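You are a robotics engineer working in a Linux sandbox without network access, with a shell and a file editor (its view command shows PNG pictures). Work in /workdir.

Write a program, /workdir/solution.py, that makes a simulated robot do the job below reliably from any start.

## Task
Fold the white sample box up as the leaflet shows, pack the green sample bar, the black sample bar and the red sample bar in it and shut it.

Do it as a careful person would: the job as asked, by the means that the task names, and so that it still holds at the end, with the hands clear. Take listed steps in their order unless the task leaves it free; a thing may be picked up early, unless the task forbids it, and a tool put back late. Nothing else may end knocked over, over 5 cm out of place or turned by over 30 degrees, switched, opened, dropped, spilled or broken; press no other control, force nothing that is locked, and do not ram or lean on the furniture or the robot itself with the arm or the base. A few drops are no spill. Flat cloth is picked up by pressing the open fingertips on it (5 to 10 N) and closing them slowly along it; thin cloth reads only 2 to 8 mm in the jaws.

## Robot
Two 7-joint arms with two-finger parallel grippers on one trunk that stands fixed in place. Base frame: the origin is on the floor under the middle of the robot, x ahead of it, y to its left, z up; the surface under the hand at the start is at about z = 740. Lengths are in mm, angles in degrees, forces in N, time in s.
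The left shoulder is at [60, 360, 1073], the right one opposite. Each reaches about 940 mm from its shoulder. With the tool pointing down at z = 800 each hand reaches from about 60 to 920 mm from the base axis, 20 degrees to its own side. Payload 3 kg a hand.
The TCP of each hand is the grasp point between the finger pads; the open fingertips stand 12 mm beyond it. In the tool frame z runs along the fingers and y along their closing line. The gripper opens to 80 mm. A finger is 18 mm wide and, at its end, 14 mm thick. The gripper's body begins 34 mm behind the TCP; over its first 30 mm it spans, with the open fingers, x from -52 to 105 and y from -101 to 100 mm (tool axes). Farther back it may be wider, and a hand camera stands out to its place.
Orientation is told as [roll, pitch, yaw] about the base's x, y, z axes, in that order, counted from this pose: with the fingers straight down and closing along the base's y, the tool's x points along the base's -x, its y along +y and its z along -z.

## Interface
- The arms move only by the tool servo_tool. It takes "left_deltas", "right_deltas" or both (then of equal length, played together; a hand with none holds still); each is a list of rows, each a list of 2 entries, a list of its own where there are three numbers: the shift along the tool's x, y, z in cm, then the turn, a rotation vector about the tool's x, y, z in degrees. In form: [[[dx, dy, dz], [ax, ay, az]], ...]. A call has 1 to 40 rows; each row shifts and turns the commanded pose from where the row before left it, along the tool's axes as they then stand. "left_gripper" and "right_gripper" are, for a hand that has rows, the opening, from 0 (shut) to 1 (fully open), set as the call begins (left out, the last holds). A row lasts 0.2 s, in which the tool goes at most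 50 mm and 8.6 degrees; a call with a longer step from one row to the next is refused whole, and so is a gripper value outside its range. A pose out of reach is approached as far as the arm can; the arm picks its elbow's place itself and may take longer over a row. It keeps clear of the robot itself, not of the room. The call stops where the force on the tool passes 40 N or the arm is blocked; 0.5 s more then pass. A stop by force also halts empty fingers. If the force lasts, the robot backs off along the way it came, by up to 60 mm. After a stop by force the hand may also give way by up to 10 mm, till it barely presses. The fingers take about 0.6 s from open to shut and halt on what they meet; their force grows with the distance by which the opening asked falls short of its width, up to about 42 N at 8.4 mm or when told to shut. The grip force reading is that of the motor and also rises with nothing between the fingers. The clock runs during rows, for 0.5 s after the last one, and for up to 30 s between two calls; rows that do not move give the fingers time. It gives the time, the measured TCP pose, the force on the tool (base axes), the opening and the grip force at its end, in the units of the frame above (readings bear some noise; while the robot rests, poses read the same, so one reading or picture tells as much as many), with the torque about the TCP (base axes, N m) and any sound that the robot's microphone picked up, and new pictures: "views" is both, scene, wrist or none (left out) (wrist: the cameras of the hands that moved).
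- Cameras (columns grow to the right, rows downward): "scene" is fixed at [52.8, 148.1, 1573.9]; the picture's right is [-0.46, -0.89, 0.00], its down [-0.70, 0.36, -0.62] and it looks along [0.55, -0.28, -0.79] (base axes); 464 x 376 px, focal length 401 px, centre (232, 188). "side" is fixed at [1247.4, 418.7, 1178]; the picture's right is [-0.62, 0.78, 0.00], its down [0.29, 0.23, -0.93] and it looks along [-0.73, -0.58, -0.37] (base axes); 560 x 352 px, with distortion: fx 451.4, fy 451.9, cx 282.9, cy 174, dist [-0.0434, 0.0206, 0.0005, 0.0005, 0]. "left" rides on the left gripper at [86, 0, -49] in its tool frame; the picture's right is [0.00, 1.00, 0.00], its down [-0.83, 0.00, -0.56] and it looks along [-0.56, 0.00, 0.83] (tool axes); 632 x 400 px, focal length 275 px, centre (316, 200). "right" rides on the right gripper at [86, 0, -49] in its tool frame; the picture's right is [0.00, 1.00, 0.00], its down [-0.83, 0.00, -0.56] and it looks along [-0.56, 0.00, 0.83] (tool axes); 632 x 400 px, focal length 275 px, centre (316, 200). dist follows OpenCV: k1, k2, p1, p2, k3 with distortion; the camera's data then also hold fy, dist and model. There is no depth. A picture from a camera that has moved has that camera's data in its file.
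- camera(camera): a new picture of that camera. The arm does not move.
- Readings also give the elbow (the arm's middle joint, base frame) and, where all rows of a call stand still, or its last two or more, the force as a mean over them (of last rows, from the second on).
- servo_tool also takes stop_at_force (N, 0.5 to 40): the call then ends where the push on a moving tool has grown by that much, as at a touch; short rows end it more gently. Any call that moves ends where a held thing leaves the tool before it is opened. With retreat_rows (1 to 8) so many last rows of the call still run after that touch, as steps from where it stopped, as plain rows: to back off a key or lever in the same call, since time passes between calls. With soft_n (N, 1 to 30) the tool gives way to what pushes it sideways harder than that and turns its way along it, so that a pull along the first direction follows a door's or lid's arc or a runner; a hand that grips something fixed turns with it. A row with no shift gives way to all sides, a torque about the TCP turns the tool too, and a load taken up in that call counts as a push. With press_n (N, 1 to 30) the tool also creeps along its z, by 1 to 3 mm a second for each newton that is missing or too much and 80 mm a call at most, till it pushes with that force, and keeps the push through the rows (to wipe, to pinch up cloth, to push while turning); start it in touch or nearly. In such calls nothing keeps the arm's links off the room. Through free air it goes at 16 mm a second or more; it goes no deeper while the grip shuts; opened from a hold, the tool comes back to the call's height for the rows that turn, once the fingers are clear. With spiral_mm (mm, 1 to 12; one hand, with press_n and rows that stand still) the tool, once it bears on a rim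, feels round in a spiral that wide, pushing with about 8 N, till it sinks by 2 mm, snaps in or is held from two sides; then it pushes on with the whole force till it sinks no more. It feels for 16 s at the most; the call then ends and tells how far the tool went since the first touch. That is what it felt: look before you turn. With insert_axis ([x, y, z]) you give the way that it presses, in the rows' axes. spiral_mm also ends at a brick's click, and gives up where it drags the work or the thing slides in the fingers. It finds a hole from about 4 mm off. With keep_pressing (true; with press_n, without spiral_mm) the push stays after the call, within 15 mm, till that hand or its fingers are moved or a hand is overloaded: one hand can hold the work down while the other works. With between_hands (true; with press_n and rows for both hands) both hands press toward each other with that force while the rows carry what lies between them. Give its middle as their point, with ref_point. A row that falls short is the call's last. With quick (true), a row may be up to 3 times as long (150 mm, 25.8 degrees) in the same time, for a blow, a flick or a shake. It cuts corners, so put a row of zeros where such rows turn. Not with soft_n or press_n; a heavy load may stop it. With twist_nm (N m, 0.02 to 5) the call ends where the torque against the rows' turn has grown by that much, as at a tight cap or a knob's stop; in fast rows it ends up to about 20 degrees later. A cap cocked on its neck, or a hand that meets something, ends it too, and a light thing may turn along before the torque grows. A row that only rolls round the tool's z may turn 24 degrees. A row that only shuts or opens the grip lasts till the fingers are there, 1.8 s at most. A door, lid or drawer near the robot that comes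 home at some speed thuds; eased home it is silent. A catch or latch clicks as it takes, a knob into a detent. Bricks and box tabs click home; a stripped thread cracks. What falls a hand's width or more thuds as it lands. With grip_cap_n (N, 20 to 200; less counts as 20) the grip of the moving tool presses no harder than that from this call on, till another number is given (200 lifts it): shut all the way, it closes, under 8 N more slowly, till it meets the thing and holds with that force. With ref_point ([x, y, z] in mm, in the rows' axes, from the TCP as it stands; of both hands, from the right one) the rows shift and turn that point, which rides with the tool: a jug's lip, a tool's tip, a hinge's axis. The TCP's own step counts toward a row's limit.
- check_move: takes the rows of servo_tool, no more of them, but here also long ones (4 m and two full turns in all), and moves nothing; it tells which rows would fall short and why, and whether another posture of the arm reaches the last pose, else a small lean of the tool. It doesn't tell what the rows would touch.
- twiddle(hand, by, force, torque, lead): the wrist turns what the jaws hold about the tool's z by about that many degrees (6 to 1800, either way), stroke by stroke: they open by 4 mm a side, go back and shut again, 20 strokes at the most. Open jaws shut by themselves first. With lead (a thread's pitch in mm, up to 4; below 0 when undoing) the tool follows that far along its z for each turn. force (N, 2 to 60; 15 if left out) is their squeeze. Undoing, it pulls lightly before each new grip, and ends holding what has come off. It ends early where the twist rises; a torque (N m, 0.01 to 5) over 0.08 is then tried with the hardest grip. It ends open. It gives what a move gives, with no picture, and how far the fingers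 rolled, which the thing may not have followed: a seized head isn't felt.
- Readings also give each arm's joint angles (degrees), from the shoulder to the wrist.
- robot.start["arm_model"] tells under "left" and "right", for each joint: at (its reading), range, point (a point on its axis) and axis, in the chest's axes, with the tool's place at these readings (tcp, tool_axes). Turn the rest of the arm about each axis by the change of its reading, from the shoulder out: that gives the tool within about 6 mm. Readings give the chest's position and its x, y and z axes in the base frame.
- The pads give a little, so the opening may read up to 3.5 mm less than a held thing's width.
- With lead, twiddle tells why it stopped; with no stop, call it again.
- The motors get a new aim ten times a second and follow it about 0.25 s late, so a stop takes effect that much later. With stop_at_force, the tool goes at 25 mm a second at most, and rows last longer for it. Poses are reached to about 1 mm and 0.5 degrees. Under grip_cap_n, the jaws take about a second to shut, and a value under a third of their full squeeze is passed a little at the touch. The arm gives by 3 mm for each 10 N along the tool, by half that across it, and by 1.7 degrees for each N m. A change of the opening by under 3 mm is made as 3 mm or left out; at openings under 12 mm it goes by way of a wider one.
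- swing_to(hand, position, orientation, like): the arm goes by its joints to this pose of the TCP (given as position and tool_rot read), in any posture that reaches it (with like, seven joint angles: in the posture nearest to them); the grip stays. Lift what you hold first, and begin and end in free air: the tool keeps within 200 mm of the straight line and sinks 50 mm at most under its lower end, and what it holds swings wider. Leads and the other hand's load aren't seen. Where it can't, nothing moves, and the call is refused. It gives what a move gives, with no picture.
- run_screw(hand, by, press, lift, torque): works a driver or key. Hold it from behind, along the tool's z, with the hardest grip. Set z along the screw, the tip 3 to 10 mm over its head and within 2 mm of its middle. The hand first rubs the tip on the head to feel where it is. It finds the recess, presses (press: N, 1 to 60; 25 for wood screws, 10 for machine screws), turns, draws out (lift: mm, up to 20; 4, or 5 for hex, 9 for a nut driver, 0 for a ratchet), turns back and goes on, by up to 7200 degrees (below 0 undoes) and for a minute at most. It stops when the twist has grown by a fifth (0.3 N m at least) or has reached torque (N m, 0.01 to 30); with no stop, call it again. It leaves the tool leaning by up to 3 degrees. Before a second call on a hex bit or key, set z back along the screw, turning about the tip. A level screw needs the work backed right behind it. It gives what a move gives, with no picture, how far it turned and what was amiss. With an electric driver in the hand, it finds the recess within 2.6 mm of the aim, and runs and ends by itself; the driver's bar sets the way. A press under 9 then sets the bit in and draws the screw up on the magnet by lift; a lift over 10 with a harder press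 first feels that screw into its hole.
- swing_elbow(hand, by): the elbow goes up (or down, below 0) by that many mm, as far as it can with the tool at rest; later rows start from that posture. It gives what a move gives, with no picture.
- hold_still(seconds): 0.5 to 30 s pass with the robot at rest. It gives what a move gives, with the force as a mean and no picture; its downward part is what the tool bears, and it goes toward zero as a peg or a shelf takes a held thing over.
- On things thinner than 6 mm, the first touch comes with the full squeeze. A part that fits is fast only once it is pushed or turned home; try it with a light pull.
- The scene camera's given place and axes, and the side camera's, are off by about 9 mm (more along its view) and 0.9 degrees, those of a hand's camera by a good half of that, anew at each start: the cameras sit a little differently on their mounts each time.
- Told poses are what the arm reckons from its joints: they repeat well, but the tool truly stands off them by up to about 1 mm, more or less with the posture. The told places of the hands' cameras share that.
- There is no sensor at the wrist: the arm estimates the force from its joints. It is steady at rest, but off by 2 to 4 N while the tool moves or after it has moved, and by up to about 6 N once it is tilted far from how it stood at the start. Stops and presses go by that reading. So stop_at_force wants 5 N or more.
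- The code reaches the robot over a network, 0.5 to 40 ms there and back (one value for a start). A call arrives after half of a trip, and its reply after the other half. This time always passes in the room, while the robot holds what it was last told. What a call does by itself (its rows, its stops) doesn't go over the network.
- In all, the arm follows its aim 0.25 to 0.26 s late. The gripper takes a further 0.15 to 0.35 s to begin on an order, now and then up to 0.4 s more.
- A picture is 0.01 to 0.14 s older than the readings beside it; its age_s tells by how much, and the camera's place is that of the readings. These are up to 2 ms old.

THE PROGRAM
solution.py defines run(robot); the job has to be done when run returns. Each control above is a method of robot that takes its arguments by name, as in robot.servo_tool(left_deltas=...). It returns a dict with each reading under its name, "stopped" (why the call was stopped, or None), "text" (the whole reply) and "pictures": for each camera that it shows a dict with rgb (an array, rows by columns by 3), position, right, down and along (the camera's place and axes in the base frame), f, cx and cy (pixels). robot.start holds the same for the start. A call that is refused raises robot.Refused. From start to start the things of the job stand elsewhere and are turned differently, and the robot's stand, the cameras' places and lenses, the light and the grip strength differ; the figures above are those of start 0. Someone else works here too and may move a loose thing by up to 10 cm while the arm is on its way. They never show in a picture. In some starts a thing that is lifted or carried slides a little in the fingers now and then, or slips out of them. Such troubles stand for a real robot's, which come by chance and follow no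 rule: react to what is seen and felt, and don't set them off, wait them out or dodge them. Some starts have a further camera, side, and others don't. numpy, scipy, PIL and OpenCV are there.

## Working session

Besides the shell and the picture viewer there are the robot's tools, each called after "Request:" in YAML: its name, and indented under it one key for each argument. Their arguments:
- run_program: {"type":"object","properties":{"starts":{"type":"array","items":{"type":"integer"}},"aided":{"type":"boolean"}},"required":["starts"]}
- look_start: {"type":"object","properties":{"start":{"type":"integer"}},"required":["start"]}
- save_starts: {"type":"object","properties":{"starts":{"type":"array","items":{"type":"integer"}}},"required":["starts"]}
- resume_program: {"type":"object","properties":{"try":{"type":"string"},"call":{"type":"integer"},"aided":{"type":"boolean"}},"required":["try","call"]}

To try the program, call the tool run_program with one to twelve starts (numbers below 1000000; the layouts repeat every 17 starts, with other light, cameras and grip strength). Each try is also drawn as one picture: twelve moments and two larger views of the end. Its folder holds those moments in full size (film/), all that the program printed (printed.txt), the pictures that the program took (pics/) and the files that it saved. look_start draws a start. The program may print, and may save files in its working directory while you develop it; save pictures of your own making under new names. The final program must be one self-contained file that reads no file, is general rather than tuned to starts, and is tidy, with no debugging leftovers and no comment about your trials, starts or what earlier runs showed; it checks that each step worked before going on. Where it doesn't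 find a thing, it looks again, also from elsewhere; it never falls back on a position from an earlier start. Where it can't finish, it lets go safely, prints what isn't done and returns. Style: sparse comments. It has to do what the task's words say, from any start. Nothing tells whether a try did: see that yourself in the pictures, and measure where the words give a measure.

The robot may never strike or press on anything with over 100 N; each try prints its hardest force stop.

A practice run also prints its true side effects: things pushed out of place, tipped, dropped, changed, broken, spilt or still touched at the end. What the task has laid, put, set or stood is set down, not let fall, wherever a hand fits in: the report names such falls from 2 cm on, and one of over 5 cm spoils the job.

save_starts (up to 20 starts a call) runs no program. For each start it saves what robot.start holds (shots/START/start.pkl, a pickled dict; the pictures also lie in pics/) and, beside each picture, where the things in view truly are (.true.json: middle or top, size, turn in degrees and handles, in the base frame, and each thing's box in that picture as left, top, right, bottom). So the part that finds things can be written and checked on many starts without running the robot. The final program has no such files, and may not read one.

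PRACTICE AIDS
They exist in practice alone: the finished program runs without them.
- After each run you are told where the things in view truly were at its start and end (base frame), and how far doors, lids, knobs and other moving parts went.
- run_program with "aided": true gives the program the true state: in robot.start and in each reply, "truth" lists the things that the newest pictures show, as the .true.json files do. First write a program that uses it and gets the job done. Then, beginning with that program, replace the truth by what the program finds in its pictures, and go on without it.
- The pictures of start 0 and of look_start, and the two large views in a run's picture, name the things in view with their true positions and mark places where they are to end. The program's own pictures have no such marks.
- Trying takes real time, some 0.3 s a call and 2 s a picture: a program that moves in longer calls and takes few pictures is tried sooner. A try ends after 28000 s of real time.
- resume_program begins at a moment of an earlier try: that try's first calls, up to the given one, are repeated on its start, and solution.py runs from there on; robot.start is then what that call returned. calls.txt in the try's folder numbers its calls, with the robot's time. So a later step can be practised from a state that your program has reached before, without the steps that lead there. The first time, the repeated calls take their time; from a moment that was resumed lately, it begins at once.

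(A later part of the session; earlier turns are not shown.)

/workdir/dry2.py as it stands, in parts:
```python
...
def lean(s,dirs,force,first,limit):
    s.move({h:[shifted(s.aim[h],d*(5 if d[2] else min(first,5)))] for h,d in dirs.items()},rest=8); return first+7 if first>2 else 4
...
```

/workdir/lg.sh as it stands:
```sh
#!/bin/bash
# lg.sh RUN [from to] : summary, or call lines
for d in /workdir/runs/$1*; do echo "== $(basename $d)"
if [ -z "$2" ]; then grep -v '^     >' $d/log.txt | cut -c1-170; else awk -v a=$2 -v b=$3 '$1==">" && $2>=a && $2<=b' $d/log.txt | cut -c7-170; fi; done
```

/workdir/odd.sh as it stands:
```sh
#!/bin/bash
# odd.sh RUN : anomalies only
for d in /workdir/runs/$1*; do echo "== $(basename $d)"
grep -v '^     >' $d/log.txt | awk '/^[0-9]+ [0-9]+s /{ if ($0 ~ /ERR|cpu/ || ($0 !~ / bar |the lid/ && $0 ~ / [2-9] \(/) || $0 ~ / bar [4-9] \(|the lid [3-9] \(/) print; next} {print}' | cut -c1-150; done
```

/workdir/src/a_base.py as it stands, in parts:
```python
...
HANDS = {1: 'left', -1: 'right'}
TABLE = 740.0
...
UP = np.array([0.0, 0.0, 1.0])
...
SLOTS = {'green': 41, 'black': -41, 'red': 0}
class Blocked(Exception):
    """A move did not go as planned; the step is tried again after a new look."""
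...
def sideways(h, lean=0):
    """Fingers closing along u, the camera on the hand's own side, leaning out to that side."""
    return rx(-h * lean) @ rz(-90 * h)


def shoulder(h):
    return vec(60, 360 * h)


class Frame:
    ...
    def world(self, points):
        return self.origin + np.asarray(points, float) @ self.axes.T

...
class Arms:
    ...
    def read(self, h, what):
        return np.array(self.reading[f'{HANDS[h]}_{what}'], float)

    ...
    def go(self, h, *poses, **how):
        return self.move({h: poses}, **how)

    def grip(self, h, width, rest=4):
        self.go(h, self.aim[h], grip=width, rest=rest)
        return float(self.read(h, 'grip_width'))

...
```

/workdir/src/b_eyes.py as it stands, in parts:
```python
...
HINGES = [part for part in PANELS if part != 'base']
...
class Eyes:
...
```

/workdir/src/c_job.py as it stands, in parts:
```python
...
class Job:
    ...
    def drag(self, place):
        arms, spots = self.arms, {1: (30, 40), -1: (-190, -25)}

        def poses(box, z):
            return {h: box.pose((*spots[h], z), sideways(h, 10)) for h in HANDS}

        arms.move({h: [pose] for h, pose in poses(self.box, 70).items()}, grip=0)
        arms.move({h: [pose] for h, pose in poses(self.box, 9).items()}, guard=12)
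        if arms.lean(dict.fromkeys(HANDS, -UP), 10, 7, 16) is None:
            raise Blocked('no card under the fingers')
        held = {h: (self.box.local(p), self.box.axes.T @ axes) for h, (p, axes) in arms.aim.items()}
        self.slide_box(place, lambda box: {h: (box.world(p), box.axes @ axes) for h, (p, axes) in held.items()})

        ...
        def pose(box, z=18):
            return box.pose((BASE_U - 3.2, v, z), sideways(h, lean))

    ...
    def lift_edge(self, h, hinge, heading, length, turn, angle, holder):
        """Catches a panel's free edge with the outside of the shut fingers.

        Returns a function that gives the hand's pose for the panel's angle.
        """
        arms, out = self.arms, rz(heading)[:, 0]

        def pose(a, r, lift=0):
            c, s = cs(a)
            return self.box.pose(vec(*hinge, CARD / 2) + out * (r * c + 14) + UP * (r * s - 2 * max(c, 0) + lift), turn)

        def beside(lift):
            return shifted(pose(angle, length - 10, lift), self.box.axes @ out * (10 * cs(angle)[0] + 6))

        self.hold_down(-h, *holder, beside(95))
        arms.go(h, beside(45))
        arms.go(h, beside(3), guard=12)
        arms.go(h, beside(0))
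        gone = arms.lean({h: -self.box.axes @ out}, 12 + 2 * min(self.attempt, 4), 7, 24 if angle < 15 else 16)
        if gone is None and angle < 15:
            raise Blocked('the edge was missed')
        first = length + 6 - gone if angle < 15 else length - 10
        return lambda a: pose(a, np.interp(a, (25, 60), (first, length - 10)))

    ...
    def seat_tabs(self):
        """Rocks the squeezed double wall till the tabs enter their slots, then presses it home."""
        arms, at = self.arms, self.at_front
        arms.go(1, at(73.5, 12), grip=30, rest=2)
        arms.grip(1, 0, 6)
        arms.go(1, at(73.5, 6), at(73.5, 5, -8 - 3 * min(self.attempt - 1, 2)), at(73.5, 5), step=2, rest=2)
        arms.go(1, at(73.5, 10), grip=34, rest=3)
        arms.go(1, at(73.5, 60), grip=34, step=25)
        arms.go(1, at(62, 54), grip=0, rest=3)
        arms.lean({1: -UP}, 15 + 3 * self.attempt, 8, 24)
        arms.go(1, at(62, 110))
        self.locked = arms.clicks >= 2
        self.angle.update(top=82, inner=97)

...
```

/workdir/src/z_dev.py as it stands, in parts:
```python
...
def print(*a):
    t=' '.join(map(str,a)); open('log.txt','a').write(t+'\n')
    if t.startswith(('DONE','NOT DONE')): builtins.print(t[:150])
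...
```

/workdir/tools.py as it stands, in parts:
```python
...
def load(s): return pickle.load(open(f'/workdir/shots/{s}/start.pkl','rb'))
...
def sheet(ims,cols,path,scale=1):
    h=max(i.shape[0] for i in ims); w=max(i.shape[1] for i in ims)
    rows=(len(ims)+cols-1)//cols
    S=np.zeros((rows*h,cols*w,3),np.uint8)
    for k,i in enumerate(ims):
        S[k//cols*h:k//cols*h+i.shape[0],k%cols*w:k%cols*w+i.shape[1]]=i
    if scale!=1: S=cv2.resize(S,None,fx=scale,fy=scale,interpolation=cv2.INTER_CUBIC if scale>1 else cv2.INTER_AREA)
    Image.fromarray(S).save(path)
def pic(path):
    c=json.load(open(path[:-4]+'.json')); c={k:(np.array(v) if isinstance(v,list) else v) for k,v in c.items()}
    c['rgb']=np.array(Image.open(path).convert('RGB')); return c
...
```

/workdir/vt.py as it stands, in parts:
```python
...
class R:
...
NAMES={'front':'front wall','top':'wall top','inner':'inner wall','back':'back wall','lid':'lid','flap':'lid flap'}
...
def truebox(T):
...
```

Request:
run_program:
  starts: [3,13,9,12]
  aided: true

```text
start 3: the program ran to its end; ended at 136 s after 86 calls; force stops 0; side effects: none; picture: runs/041_start3/film.png
truly, at the start (base frame, mm): white sample box middle [585.0, -228.0, 741.0], turned 55.0 degrees; green sample bar middle [790.0, -53.0, 749.0], turned -70.0 degrees; white sample box inside top [583.0, -227.0, 743.0], turned 55.0 degrees; black sample bar middle [812.0, -158.0, 749.0], turned 30.0 degrees; red sample bar middle [776.0, -380.0, 749.0], turned 96.0 degrees; sample box leaflet middle [499.0, -542.0, 873.0], turned 178.0 degrees; white sample box left side middle [517.0, -325.0, 741.0], turned to 0.0 degrees (shut 90.0, open 0.0); white sample box left front ear middle [599.0, -382.0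, 741.0], turned to -0.0 degrees (shut 90.0, open 0.0); white sample box left back ear middle [437.0, -269.0, 741.0], turned to 0.0 degrees (shut 90.0, open 0.0); white sample box left lid wing middle [364.0, -206.0, 741.0], turned to 0.0 degrees (shut 90.0, open 0.0); white sample box right lid wing middle [487.0, -28.0, 741.0], turned to 0.0 degrees (shut 90.0, open 0.0); white sample box front wall middle [665.0, -284.0, 741.0], turned to -0.0 degrees (shut 90.0, open 0.0); white sample box back wall middle [504.0, -172.0, 741.0], turned to -0.0 degrees (shut 90.0, open 0.0); white sample box wall top middle [686.0, -299.0, 741.0], turned to -0.0 degrees (shut 90.0, open 0.0); white sample box inner wall middle [706.0, -312.0, 741.0], turned to 0.0 degrees (shut 90.0, open 0.0); white sample box right back ear middle [572.0, -76.0, 741.0], turned to 0.0 degrees (shut 90.0, open 0.0)
truly, at the end (base frame, mm): white sample box middle [585.0, -228.0, 741.0], turned 55.0 degrees; green sample bar middle [790.0, -53.0, 749.0], turned -70.0 degrees; white sample box inside top [583.0, -227.0, 743.0], turned 55.0 degrees; black sample bar middle [812.0, -158.0, 749.0], turned 30.0 degrees; red sample bar middle [776.0, -380.0, 749.0], turned 96.0 degrees; sample box leaflet middle [499.0, -542.0, 873.0], turned 178.0 degrees; white sample box left side middle [517.0, -325.0, 741.0], turned to 0.0 degrees (shut 90.0, open 0.0); white sample box right back ear middle [572.0, -76.0, 741.0], turned to 0.0 degrees (shut 90.0, open 0.0); white sample box left front ear middle [599.0, -382.0, 741.0], turned to -0.0 degrees (shut 90.0, open 0.0); white sample box right lid wing middle [487.0, -28.0, 741.0], turned to 0.0 degrees (shut 90.0, open 0.0); white sample box back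 wall middle [504.0, -172.0, 741.0], turned to -0.0 degrees (shut 90.0, open 0.0); white sample box lid middle [428.0, -119.0, 741.0], turned to 0.0 degrees (shut 90.0, open 0.0); white sample box right side middle [652.0, -131.0, 741.0], turned to 0.0 degrees (shut 90.0, open 0.0); white sample box left back ear middle [437.0, -269.0, 741.0], turned to 0.0 degrees (shut 90.0, open 0.0); white sample box front wall middle [665.0, -284.0, 741.0], turned to -0.0 degrees (shut 90.0, open 0.0); white sample box wall top middle [686.0, -299.0, 741.0], turned to -0.0 degrees (shut 90.0, open 0.0)
truly, parts that move: white sample box left side turns from 90 (shut) to 0 (open) degrees: 0 at the start, 0 to 0 on the way, 0 at the end; white sample box left front ear turns from 90 (shut) to 0 (open) degrees: -0 at the start, -0 to -0 on the way, -0 at the end; white sample box left back ear turns from 90 (shut) to 0 (open) degrees: 0 at the start, 0 to 0 on the way, 0 at the end; white sample box left lid wing turns from 90 (shut) to 0 (open) degrees: 0 at the start, 0 to 0 on the way, 0 at the end; white sample box right lid wing turns from 90 (shut) to 0 (open) degrees: 0 at the start, 0 to 0 on the way, 0 at the end; white sample box front wall turns from 90 (shut) to 0 (open) degrees: -0 at the start, -0 to -0 on the way, -0 at the end; white sample box back wall turns from 90 (shut) to 0 (open) degrees: -0 at the start, -0 to -0 on the way, -0 at the end; white sample box wall top turns from 90 (shut) to 0 (open) degrees: -0 at the start, -0 to -0 on the way, -0 at the end
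NOT DONE folding up a side it did not work after several tries

start 13: the program ran to its end; ended at 783 s after 392 calls; force stops 0; side effects: none; picture: runs/041_start13/film.png
truly, at the start (base frame, mm): white sample box middle [619.0, -136.0, 741.0], turned 63.0 degrees; green sample bar middle [881.0, 57.0, 749.0], turned 37.0 degrees; white sample box inside top [617.0, -135.0, 743.0], turned 63.0 degrees; black sample bar middle [887.0, -56.0, 749.0], turned 161.0 degrees; red sample bar middle [831.0, -214.0, 749.0], turned 140.0 degrees; sample box leaflet middle [573.0, -401.0, 873.0], turned 180.0 degrees; white sample box left side middle [566.0, -242.0, 741.0], turned to -0.0 degrees (shut 90.0, open 0.0); white sample box left back ear middle [479.0, -197.0, 741.0], turned to 0.0 degrees (shut 90.0, open 0.0); white sample box left front ear middle [655.0, -286.0, 741.0], turned to -0.0 degrees (shut 90.0, open 0.0); white sample box back wall middle [531.0, -92.0, 741.0], turned to 0.0 degrees (shut 90.0, open 0.0); white sample box left lid wing middle [397.0, -145.0, 741.0], turned to 0.0 degrees (shut 90.0, open 0.0); white sample box front wall middle [707.0, -180.0, 742.0], turned to 0.0 degrees (shut 90.0, open 0.0); white sample box wall top middle [729.0, -191.0, 742.0], turned to -0.0 degrees (shut 90.0, open 0.0); white sample box right back ear middle [585.0, 13.0, 741.0], turned to 0.0 degrees (shut 90.0, open 0.0); white sample box lid middle [448.0, -50.0, 742.0], turned to 0.0 degrees (shut 90.0, open 0.0); white sample box inner wall middle [751.0, -202.0, 742.0], turned to -0.0 degrees (shut 90.0, open 0.0)
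truly, at the end (base frame, mm): white sample box middle [550.0, 55.0, 741.0], turned 90.0 degrees; green sample bar middle [544.0, 116.0, 752.0], turned -89.0 degrees; white sample box inside top [548.0, 55.0, 743.0], turned 90.0 degrees; black sample bar middle [547.0, -6.0, 752.0], turned -90.0 degrees; red sample bar middle [548.0, 53.0, 752.0], turned -90.0 degrees; white sample box left lid wing middle [548.0, -38.0, 765.0], turned to 87.4 degrees (shut 90.0, open 0.0); white sample box right lid wing middle [547.0, 147.0, 765.0], turned to 87.4 degrees (shut 90.0, open 0.0); white sample box left side middle [550.0, -42.0, 763.0], turned to 89.3 degrees (shut 90.0, open 0.0); white sample box left back ear middle [477.0, -18.0, 763.0], turned to 90.1 degrees (shut 90.0, open 0.0); white sample box right side middle [549.0, 151.0, 763.0], turned to 89.4 degrees (shut 90.0, open 0.0); white sample box right back ear middle [477.0, 127.0, 763.0], turned to 91.6 degrees (shut 90.0, open 0.0); white sample box lid middle [545.0, 55.0, 781.0], turned to 91.9 degrees (shut 90.0, open 0.0); white sample box back wall middle [473.0, 54.0, 763.0], turned to 90.6 degrees (shut 90.0, open 0.0); white sample box left front ear middle [624.0, -14.0, 763.0], turned to 89.5 degrees (shut 90.0, open 0.0); white sample box right front ear middle [623.0, 125.0, 763.0], turned to 89.5 degrees (shut 90.0, open 0.0); white sample box wall top middle [623.0, 55.0, 785.0], turned to 80.9 degrees (shut 90.0, open 0.0)
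truly, parts that move: white sample box left side turns from 90 (shut) to 0 (open) degrees: -0 at the start, -0 to 133.1 on the way, 89.3 at the end; white sample box left back ear turns from 90 (shut) to 0 (open) degrees: 0 at the start, 0 to 152.8 on the way, 90.1 at the end; white sample box left front ear turns from 90 (shut) to 0 (open) degrees: -0 at the start, -0 to 139.8 on the way, 89.5 at the end; white sample box back wall turns from 90 (shut) to 0 (open) degrees: 0 at the start, -0.9 to 90.6 on the way, 90.6 at the end; white sample box left lid wing turns from 90 (shut) to 0 (open) degrees: 0 at the start, 0 to 88.9 on the way, 87.4 at the end; white sample box front wall turns from 90 (shut) to 0 (open) degrees: 0 at the start, -0.3 to 90.9 on the way, 89.4 at the end; white sample box wall top turns from 90 (shut) to 0 (open) degrees: -0 at the start, -0.1 to 97.5 on the way, 80.9 at the end; white sample box right back ear turns from 90 (shut) to 0 (open) degrees: 0 at the start, -1.1 to 157.4 on the way, 91.6 at the end
DONE 783

start 9: the program ran to its end; ended at 782 s after 398 calls; force stops 2, the hardest at 40 N; side effects: none; picture: runs/041_start9/film.png
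truly, at the start (base frame, mm): white sample box middle [578.0, -132.0, 741.0], turned 101.0 degrees; green sample bar middle [801.0, 40.0, 749.0], turned 77.0 degrees; white sample box inside top [576.0, -132.0, 743.0], turned 101.0 degrees; black sample bar middle [830.0, -33.0, 749.0], turned 86.0 degrees; red sample bar middle [820.0, -295.0, 749.0], turned 172.0 degrees; sample box leaflet middle [544.0, -394.0, 873.0], turned -172.0 degrees; white sample box left side middle [602.0, -248.0, 741.0], turned to 0.0 degrees (shut 90.0, open 0.0); white sample box left back ear middle [506.0, -267.0, 741.0], turned to 0.0 degrees (shut 90.0, open 0.0); white sample box left front ear middle [700.0, -228.0, 741.0], turned to -0.0 degrees (shut 90.0, open 0.0); white sample box left lid wing middle [409.0, -277.0, 741.0], turned to 0.0 degrees (shut 90.0, open 0.0); white sample box back wall middle [482.0, -151.0, 741.0], turned to -0.0 degrees (shut 90.0, open 0.0); white sample box front wall middle [674.0, -113.0, 741.0], turned to -0.0 degrees (shut 90.0, open 0.0); white sample box wall top middle [699.0, -108.0, 741.0], turned to -0.0 degrees (shut 90.0, open 0.0); white sample box right side middle [555.0, -16.0, 741.0], turned to 0.0 degrees (shut 90.0, open 0.0); white sample box lid middle [391.0, -170.0, 741.0], turned to 0.0 degrees (shut 90.0, open 0.0); white sample box right back ear middle [459.0, -36.0, 741.0], turned to 0.0 degrees (shut 90.0, open 0.0)
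truly, at the end (base frame, mm): white sample box middle [548.0, 12.0, 741.0], turned 90.0 degrees; green sample bar middle [544.0, 71.0, 752.0], turned 90.0 degrees; white sample box inside top [546.0, 12.0, 743.0], turned 90.0 degrees; black sample bar middle [545.0, -50.0, 752.0], turned 90.0 degrees; red sample bar middle [543.0, 12.0, 752.0], turned -90.0 degrees; white sample box left lid wing middle [545.0, -81.0, 765.0], turned to 87.4 degrees (shut 90.0, open 0.0); white sample box left side middle [548.0, -85.0, 763.0], turned to 89.5 degrees (shut 90.0, open 0.0); white sample box right lid wing middle [545.0, 105.0, 765.0], turned to 87.4 degrees (shut 90.0, open 0.0); white sample box left back ear middle [476.0, -61.0, 763.0], turned to 92.5 degrees (shut 90.0, open 0.0); white sample box right side middle [547.0, 109.0, 763.0], turned to 89.5 degrees (shut 90.0, open 0.0); white sample box right back ear middle [475.0, 84.0, 763.0], turned to 92.3 degrees (shut 90.0, open 0.0); white sample box lid middle [543.0, 12.0, 781.0], turned to 92.2 degrees (shut 90.0, open 0.0); white sample box back wall middle [471.0, 12.0, 763.0], turned to 90.7 degrees (shut 90.0, open 0.0); white sample box wall top middle [621.0, 12.0, 785.0], turned to 79.3 degrees (shut 90.0, open 0.0); white sample box inner wall middle [617.0, 12.0, 765.0], turned to 99.6 degrees (shut 90.0, open 0.0); white sample box lid flap middle [611.0, 12.0, 761.0], turned to 99.8 degrees (shut 90.0, open 0.0)
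truly, parts that move: white sample box left side turns from 90 (shut) to 0 (open) degrees: 0 at the start, 0 to 135.3 on the way, 89.5 at the end; white sample box left back ear turns from 90 (shut) to 0 (open) degrees: 0 at the start, -1.9 to 158 on the way, 92.5 at the end; white sample box left front ear turns from 90 (shut) to 0 (open) degrees: -0 at the start, -1.9 to 142.6 on the way, 89.5 at the end; white sample box left lid wing turns from 90 (shut) to 0 (open) degrees: 0 at the start, 0 to 96.5 on the way, 87.4 at the end; white sample box back wall turns from 90 (shut) to 0 (open) degrees: -0 at the start, -1.3 to 90.8 on the way, 90.7 at the end; white sample box front wall turns from 90 (shut) to 0 (open) degrees: -0 at the start, -1 to 91.6 on the way, 89.4 at the end; white sample box wall top turns from 90 (shut) to 0 (open) degrees: -0 at the start, -0 to 97.3 on the way, 79.3 at the end; white sample box right side turns from 90 (shut) to 0 (open) degrees: 0 at the start, 0 to 134.6 on the way, 89.5 at the end
DONE 782

start 12: the program ran to its end; ended at 454 s after 257 calls; force stops 1, the hardest at 40 N; side effects: none; picture: runs/041_start12/film.png
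truly, at the start (base frame, mm): white sample box middle [559.0, -104.0, 741.0], turned 89.0 degrees; green sample bar middle [775.0, -4.0, 749.0], turned 137.0 degrees; white sample box inside top [557.0, -104.0, 743.0], turned 89.0 degrees; black sample bar middle [821.0, -178.0, 749.0], turned -106.0 degrees; red sample bar middle [827.0, -312.0, 749.0], turned 0.0 degrees; sample box leaflet middle [519.0, -410.0, 873.0], turned 178.0 degrees; white sample box left back ear middle [459.0, -220.0, 741.0], turned to 0.0 degrees (shut 90.0, open 0.0); white sample box left side middle [557.0, -222.0, 741.0], turned to 0.0 degrees (shut 90.0, open 0.0); white sample box left lid wing middle [363.0, -209.0, 741.0], turned to 0.0 degrees (shut 90.0, open 0.0); white sample box left front ear middle [657.0, -224.0, 741.0], turned to -0.0 degrees (shut 90.0, open 0.0); white sample box right side middle [561.0, 14.0, 741.0], turned to 0.0 degrees (shut 90.0, open 0.0); white sample box back wall middle [460.0, -102.0, 741.0], turned to -0.0 degrees (shut 90.0, open 0.0); white sample box right back ear middle [463.0, 15.0, 741.0], turned to 0.0 degrees (shut 90.0, open 0.0); white sample box right front ear middle [661.0, 12.0, 741.0], turned to -0.0 degrees (shut 90.0, open 0.0); white sample box lid middle [367.0, -101.0, 741.0], turned to 0.0 degrees (shut 90.0, open 0.0); white sample box front wall middle [657.0, -106.0, 741.0], turned to -0.0 degrees (shut 90.0, open 0.0)
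truly, at the end (base frame, mm): white sample box middle [499.0, -47.0, 742.0], turned 90.0 degrees; green sample bar middle [752.0, -88.0, 749.0], turned 139.0 degrees; white sample box inside top [497.0, -47.0, 743.0], turned 90.0 degrees; black sample bar middle [821.0, -178.0, 749.0], turned -106.0 degrees; red sample bar middle [827.0, -312.0, 749.0], turned 0.0 degrees; white sample box left back ear middle [421.0, -125.0, 768.0], turned to 78.5 degrees (shut 90.0, open 0.0); white sample box right back ear middle [421.0, 32.0, 768.0], turned to 78.4 degrees (shut 90.0, open 0.0); white sample box left side middle [499.0, -149.0, 762.0], turned to 75.4 degrees (shut 90.0, open 0.0); white sample box right side middle [499.0, 55.0, 763.0], turned to 76.4 degrees (shut 90.0, open 0.0); white sample box left front ear middle [576.0, -123.0, 769.0], turned to 81.1 degrees (shut 90.0, open 0.0); white sample box right front ear middle [577.0, 29.0, 769.0], turned to 79.9 degrees (shut 90.0, open 0.0); sample box leaflet middle [519.0, -410.0, 873.0], turned 178.0 degrees; white sample box back wall middle [400.0, -47.0, 742.0], turned to -0.0 degrees (shut 90.0, open 0.0); white sample box left lid wing middle [305.0, -155.0, 742.0], turned to 0.1 degrees (shut 90.0, open 0.0); white sample box right lid wing middle [305.0, 62.0, 742.0], turned to 0.1 degrees (shut 90.0, open 0.0); white sample box lid middle [307.0, -47.0, 741.0], turned to 0.0 degrees (shut 90.0, open 0.0)
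truly, parts that move: white sample box left back ear turns from 90 (shut) to 0 (open) degrees: 0 at the start, -0.9 to 135.8 on the way, 78.5 at the end; white sample box left side turns from 90 (shut) to 0 (open) degrees: 0 at the start, 0 to 134.6 on the way, 75.4 at the end; white sample box left lid wing turns from 90 (shut) to 0 (open) degrees: 0 at the start, 0 to 0.1 on the way, 0.1 at the end; white sample box left front ear turns from 90 (shut) to 0 (open) degrees: -0 at the start, -0.9 to 139.7 on the way, 81.1 at the end; white sample box right side turns from 90 (shut) to 0 (open) degrees: 0 at the start, 0 to 134.2 on the way, 76.4 at the end; white sample box back wall turns from 90 (shut) to 0 (open) degrees: -0 at the start, -0.6 to 0.2 on the way, -0 at the end; white sample box right back ear turns from 90 (shut) to 0 (open) degrees: 0 at the start, -0.2 to 135.3 on the way, 78.4 at the end; white sample box right front ear turns from 90 (shut) to 0 (open) degrees: -0 at the start, -0.2 to 137.8 on the way, 79.9 at the end
NOT DONE locking the tabs it did not work after several tries
```

```bash
cd /workdir; ./lg.sh 041_start3 | head -6; ./odd.sh 041_start9;  ./odd.sh 041_start12 | head -20; ./odd.sh 041_start13
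```

```text
== 041_start3
13 19s survey 0 (585,-228,-35)   
folding up a side: out of reach
22 34s up a side 0 (585,-228,-35)   
folding up a side: out of reach
31 48s up a side 0 (585,-228,-35)   
== 041_start9
   ! 20 stopped in row 13 (right hand): the force on the tool passed its limit
      left [545.  25. 756.] [ 23.  38.  10. 120.   7.  17. -63.] [-1. -1.  1.] [ 2. -2.  1.]
      right [326. -54. 757.] [ 41.  24.  15. 150.  58.  -0. -96.] [-2. -1.  3.] [ 2. -1.  0.]
folding up a side: stopped in row 13 (right hand): the force on the tool passed its limit at 40 N (the readings are from after the stop); the commande
   ! 253 stopped in row 1 (right hand): the force on the tool passed its limit 
      left [424.  51. 759.] [  26.   30.   10.  130.   22.   36. -112.] [-2. -1.  3.] [ 0. -4.  0.]
      right [ 376. -142.  753.] [ 37.  21.  -1. 156.   5.   3.  32.] [-1. -1.  2.] [ 2. -0.  1.]
folding up a wing: stopped in row 1 (right hand): the force on the tool passed its limit at 40 N (the readings are from after the stop); the commanded
281 554s up a wing 2 (584,0,-2) w-=48  
DONE 782
== 041_start12
   ! 46 stopped in row 1 (right hand): the force on the tool passed its limit 
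      left [473.  -5. 756.] [ 33.  34.   9. 128.  22.  12. -72.] [1. 1. 0.] [-2. -2.  1.]
      right [ 539. -210.  752.] [ 26.  30.  -7. 134.  12.  17.  10.] [ 0. -3.  3.] [6. 0. 0.]
folding up a side: stopped in row 1 (right hand): the force on the tool passed its limit at 40 N (the readings are from after the stop); the commanded
75 137s up a side 2 (509,-48,-0) s-=78  
219 402s the tabs 2 (499,-46,0)   
238 428s the tabs 3 (499,-47,0)   
257 454s the tabs 4 (499,-47,0)   
NOT DONE locking the tabs it did not work after several tries
== 041_start13
DONE 783
```

```bash
cd /workdir && ./lg.sh 041_start9 15 20; ./lg.sh 041_start9 245 253; ./lg.sh 041_start12 38 46; ./lg.sh 041_start12 | sed -n 12,22p; python - <<'EOF'
from tools import *
import glob
fs=sorted(glob.glob('runs/041_start9/pics/*_s*.png'))[1:]+sorted(glob.glob('runs/041_start12/pics/*_s*.png'))[1:]
fs=[f for f in fs if '/000' not in f]; print(fs)
sheet([np.array(Image.open(f).convert('RGB')) for f in fs],3,'v/a.png',1)
EOF
```

```text
== 041_start9
 15 drag L[31. 39. 10.] F[-2. 1. 0.] g0 R[-190. -25. 9.] F[-0. 1. 2.] g0
 16 drag L[31. 39. 4.] F[-5. 1. 6.] g0 R[-190. -25. 5.] F[-2. 2. 10.] g0
 17 drag L[31. 39. 4.] F[-5. 2. 8.] g0 R[-190. -25. 5.] F[-2. 2. 10.] g0
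 18 drag L[31. 39. 4.] F[-6. 2. 10.] g0 R[-190. -25. 5.] F[-2. 2. 10.] g0
 19 drag L[31. 39. 4.] F[-6. 2. 9.] g0 R[-190. -25. 5.] F[-3. 2. 13.] g0
== 041_start9
 247 hold_down L[-167. 69. 104.] F[ 1. -0. 0.] g0 R[-205. -149. 95.] F[-1. -1. 2.] g0
 248 hold_down L[-166. 44. 12.] F[ 0. -2. -2.] g0 R[-205. -149. 95.] F[-0. -1. 1.] g0
 249 hold_down L[-166. 44. 6.] F[-3. -0. 10.] g0 R[-205. -149. 95.] F[-0. -1. 1.] g0
 250 hold_down L[-166. 44. 6.] F[-5. 2. 19.] g0 R[-205. -149. 95.] F[-0. -1. 1.] g0
 251 lift_edge L[-166. 44. 6.] F[-6. 2. 21.] g0 R[-205. -148. 45.] F[ 0. -0. 2.] g0
 252 lift_edge L[-166. 44. 6.] F[-5. 2. 19.] g0 R[-205. -148. 3.] F[-1. -2. 1.] g0
== 041_start12
 40 hold_down L[-36. 66. 105.] F[ 0. 0. -1.] g0 R[ 35. -160. 95.] F[ 1. -3. 3.] g0
 41 hold_down L[-35. 41. 9.] F[-0. 0. 0.] g0 R[ 35. -159. 95.] F[-0. -2. 1.] g0
 42 hold_down L[-35. 41. 4.] F[-2. 3. 10.] g0 R[ 35. -160. 95.] F[-0. -1. 1.] g0
 43 hold_down L[-35. 41. 4.] F[-6. 5. 20.] g0 R[ 35. -159. 95.] F[-0. -1. 1.] g0
 44 lift_edge L[-34. 41. 4.] F[-6. 5. 20.] g0 R[ 35. -159. 45.] F[ 0. -2. 1.] g0
 45 lift_edge L[-34. 41. 4.] F[-5. 5. 19.] g0 R[ 35. -160. 2.] F[-0. -2. 1.] g0
96 181s in an ear 0 (502,-43,0)   
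111 216s in an ear 1 (503,-44,-0) be-=79  
124 248s in an ear 1 (503,-44,-0) fe+=80  
136 279s in an ear 1 (503,-44,-0) fe-=81  
181 350s the front wall 1 (499,-46,0) fw=90 wt=82 iw=97  
200 376s the tabs 1 (499,-46,0)   
219 402s the tabs 2 (499,-46,0)   
238 428s the tabs 3 (499,-47,0)   
257 454s the tabs 4 (499,-47,0)   
NOT DONE locking the tabs it did not work after several tries
['runs/041_start9/pics/026_scene.png', 'runs/041_start9/pics/027_side.png', 'runs/041_start9/pics/297_scene.png', 'runs/041_start9/pics/298_side.png', 'runs/041_start12/pics/060_scene.png', 'runs/041_start12/pics/061_side.png']
```

View /workdir/v/a.png

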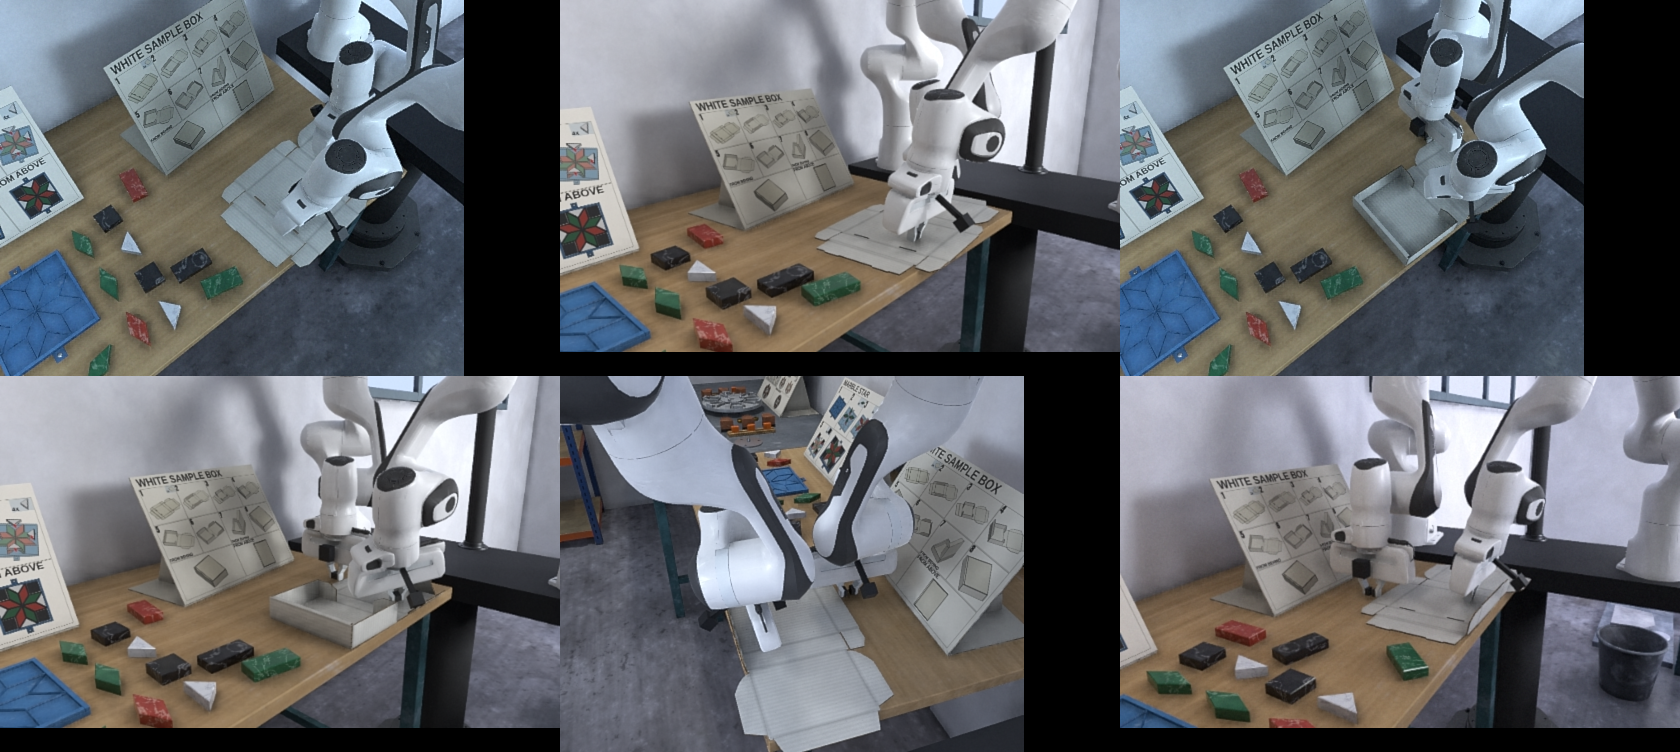

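```bash
cd /workdir && ./lg.sh 041_start12 137 156 | cut -c1-90;  python - <<'EOF'
import pickle
L=pickle.load(open('runs/041_start12/looks.pkl','rb'))
for l in L: print(l['call'],[l['truth'].get(k+' sample bar',{}).get('centre') for k in ('green',)],l['truth'].get('white sample box front wall',{}).get('now'),end='; ')
EOF
```

```text
== 041_start12
 137 hold_down L[188. 15. 95.] F[ 1. -1. 1.] g0 R[-43. -38. 105.] F[ 2. -2. 3.] g0
 138 hold_down L[189. 15. 95.] F[ 1. -2. 1.] g0 R[-42. -13. 12.] F[ 2. -3. 4.] g0
 139 hold_down L[188. 15. 95.] F[ 1. -2. 1.] g0 R[-42. -13. 6.] F[-1. -5. 12.] g0
 140 hold_down L[188. 15. 95.] F[ 1. -2. 2.] g0 R[-42. -13. 6.] F[-2. -6. 22.] g0
 141 hold_down L[188. 15. 95.] F[ 1. -2. 1.] g0 R[-42. -13. 6.] F[-3. -7. 25.] g0
 142 lift_edge L[189. 15. 45.] F[-1. 0. -0.] g0 R[-42. -13. 6.] F[-2. -6. 25.] g0
 143 lift_edge L[188. 15. 3.] F[1. 2. 0.] g0 R[-42. -13. 6.] F[-2. -6. 25.] g0
 144 lift_edge L[189. 14. 1.] F[1. 0. 1.] g0 R[-42. -13. 6.] F[-2. -6. 26.] g0
 145 lift_edge L[182. 14. 0.] F[ 3. 0. -0.] g0 R[-42. -12. 6.] F[-2. -6. 25.] g0
 146 lift_edge L[181. 15. 1.] F[ 6. -1. 1.] g0 R[-42. -12. 6.] F[-2. -6. 25.] g0
 147 lift_edge L[180. 15. 2.] F[12. -1. 1.] g0 R[-42. -12. 6.] F[-3. -6. 25.] g0
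 148 lift_edge L[179. 16. 2.] F[13. 0. 1.] g0 R[-42. -12. 6.] F[-3. -6. 25.] g0
 149 fold_front L[117. 15. 70.] F[ 0. -0. 0.] g0 R[-43. -12. 6.] F[-4. -5. 25.] g0
 150 fold_front L[119. 15. 68.] F[1. 1. 1.] g38 R[-43. -12. 6.] F[-4. -5. 25.] g0
 151 fold_front L[61. 14. 41.] F[ 1. 2. -1.] g38 R[-42. -12. 6.] F[-3. -4. 24.] g0
 152 fold_front L[61. 15. 48.] F[-1. 1. -1.] g44 R[-42. -12. 6.] F[-3. -4. 25.] g0
 153 fold_front L[62. 15. 48.] F[-0. 1. -1.] g44 R[-100. -120. 110.] F[ 2. -3. 3.] g0
 154 fold_front L[61. 14. 44.] F[ 1. -1. 0.] g40 R[-100. -120. 110.] F[ 1. -2. 2.] g0
 155 fold_front L[62. 14. 38.] F[ 0. -1. -1.] g36 R[-100. -120. 110.] F[ 3. -2. 3.] g0
 156 fold_front L[63. 14. 33.] F[-1. -0. 1.] g33 R[-100. -120. 110.] F[ 2. -2. 3.] g0
13 [[775.0, -4.0, 749.0]] None; 22 [[775.0, -4.0, 749.0]] None; 39 [[775.0, -4.0, 749.0]] None; 56 [[775.0, -4.0, 749.0]] None; 75 [[775.0, -4.0, 749.0]] None; 88 [[775.0, -4.0, 749.0]] None; 96 [[775.0, -4.0, 749.0]] None; 111 [[775.0, -4.0, 749.0]] None; 124 [[775.0, -4.0, 749.0]] None; 136 [[775.0, -4.0, 749.0]] None; 181 [[752.0, -88.0, 749.0]] None; 200 [[752.0, -88.0, 749.0]] None; 219 [[752.0, -88.0, 749.0]] None; 238 [[752.0, -88.0, 749.0]] None; 257 [[752.0, -88.0, 749.0]] None; 
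```

```bash
cd /workdir && python - <<'EOF'
p='/workdir/src/c_job.py'; s=open(p).read()
def rep(a,b):
    global s
    assert s.count(a)==1,(a,s.count(a)); s=s.replace(a,b)
rep("""        arms, spots = self.arms, {1: (30, 40), -1: (-190, -25)}

        def poses(box, z):
            return {h: box.pose((*spots[h], z), sideways(h, 10)) for h in HANDS}
""","""        \"\"\"Slides the blank under two fingertips, one behind the other.\"\"\"
        def strain(spots):
            cost = 0
            for box in (self.box, place):
                at = {h: box.world((*spots[h], 0))[:2] for h in HANDS}
                far = np.array([np.linalg.norm(at[h] - shoulder(h)) for h in HANDS])
                cost += (3 * np.maximum(far - 760, 0) + 0.3 * np.maximum(470 - far, 0)).sum()
                cost += max(at[-1][1] - at[1][1], 0) + sum(max(self.near_edge + 30 - x, 0) * 3 for x, _ in at.values())
            return cost

        def poses(box, z):
            return {h: box.pose((*spots[h], z), sideways(h, 10)) for h in HANDS}

        arms = self.arms
        spots = min(({f: (u, 12 * f + 8), -f: (u - 225, 8 - 12 * f)} for f in HANDS for u in (30, 110)), key=strain)""")
rep("""        arms.go(h, beside(3), guard=12)
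        arms.go(h, beside(0))
        gone = arms.lean({h: -self.box.axes @ out}, 12 + 2 * min(self.attempt, 4), 7, 24 if angle < 15 else 16)
""","""        arms.go(h, beside(5), guard=12)
        arms.go(h, beside(-0.7), step=0.8)
        # An arm that pulls toward its body rises a little, so that push is aimed downward.
        inward = -self.box.axes @ out - 0.17 * max(out[0], 0) * UP
        gone = arms.lean({h: inward}, 12 + 2 * min(self.attempt, 4), 7, 24 if angle < 15 else 16)
""")
rep("""        arms.grip(1, 0, 6)
""","""        if not 5 < arms.grip(1, 0, 6) < 18:
            raise Blocked('the double wall is not between the fingers')
""")
open(p,'w').write(s)
EOF
cat > lk.py <<'EOF'
from vt import *
import glob,json
from tools import pic
def undump(x):
    if isinstance(x,tuple) and x[0]=='F': return Frame(*x[1:])
    if isinstance(x,dict): return {k:undump(v) for k,v in x.items()}
    return [undump(v) for v in x] if isinstance(x,list) else x
class Run:
    def __init__(s,name):
        s.name=name; s.d=f'/workdir/runs/{name}'; s.looks=pickle.load(open(s.d+'/looks.pkl','rb')); s.shots=pickle.load(open(s.d+'/shots.pkl','rb'))
        s.files=sorted(f for f in glob.glob(s.d+'/pics/*.png') if f.endswith(('left.png','right.png')) and '/000_' not in f)
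        s.files.sort(key=lambda f:int(f.split('/')[-1].split('_')[0])); assert len(s.files)==len(s.shots),(len(s.files),len(s.shots))
        s.by={n:(f,h) for (n,h,_,_),f in zip(s.shots,s.files)}
        s.E=Eyes(R())
        for h in HANDS: s.E.mounts[h][:]=s.looks[0]['mounts'][h]
    def pics(s,calls): return pics(s.E,[dict(pic(s.by[n][0]),hand=s.by[n][1]) for n in calls])
    def look(s,i):
        l=s.looks[i]; T=l['truth']; st=undump(l['state'])
        ang={p:float(T['white sample box '+NAMES[p]]['now']) if 'white sample box '+NAMES[p] in T else None for p in HINGES}
        return s.pics([n for n,_ in l['shots']]),Frame(*l['before']['box']),dict(l['before']['angle']),truebox(T) if 'white sample box' in T else None,ang,st
    def bars(s,i):
        T=s.looks[i]['truth']; return {k:Frame(*T[k+' sample bar']['centre'][:2],T[k+' sample bar']['yaw']+90,T[k+' sample bar']['foot_top_z'][0]-TABLE) for k in SLOTS if k+' sample bar' in T}
EOF
python - <<'EOF'
import sys; sys.path.insert(0,'/workdir')
from lk import *
r=Run('041_start9'); ims=[]
for i,l in enumerate(r.looks): print(i,l['doing'][-9:],end='; ')
for i in (8,10,17,18,26,27):
    P=r.look(i)[0]; ims+=[p.rgb[:275,60:572] for p in P]
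sheet(ims,4,'v/a.png',.8)
EOF
```

```text
0 survey; 1 up a side; 2 up a side; 3 up a side; 4 up a side; 5 in an ear; 6 in an ear; 7 in an ear; 8 in an ear; 9 ront wall; 10  back ear; 11  back ear; 12  back ear; 13  the flap; 14 up a wing; 15 up a wing; 16 up a wing; 17 back wall; 18 back wall; 19 green bar; 20 green bar; 21 black bar; 22 black bar; 23 black bar; 24 e red bar; 25 e red bar; 26 g the lid; 27 g the lid; 
```

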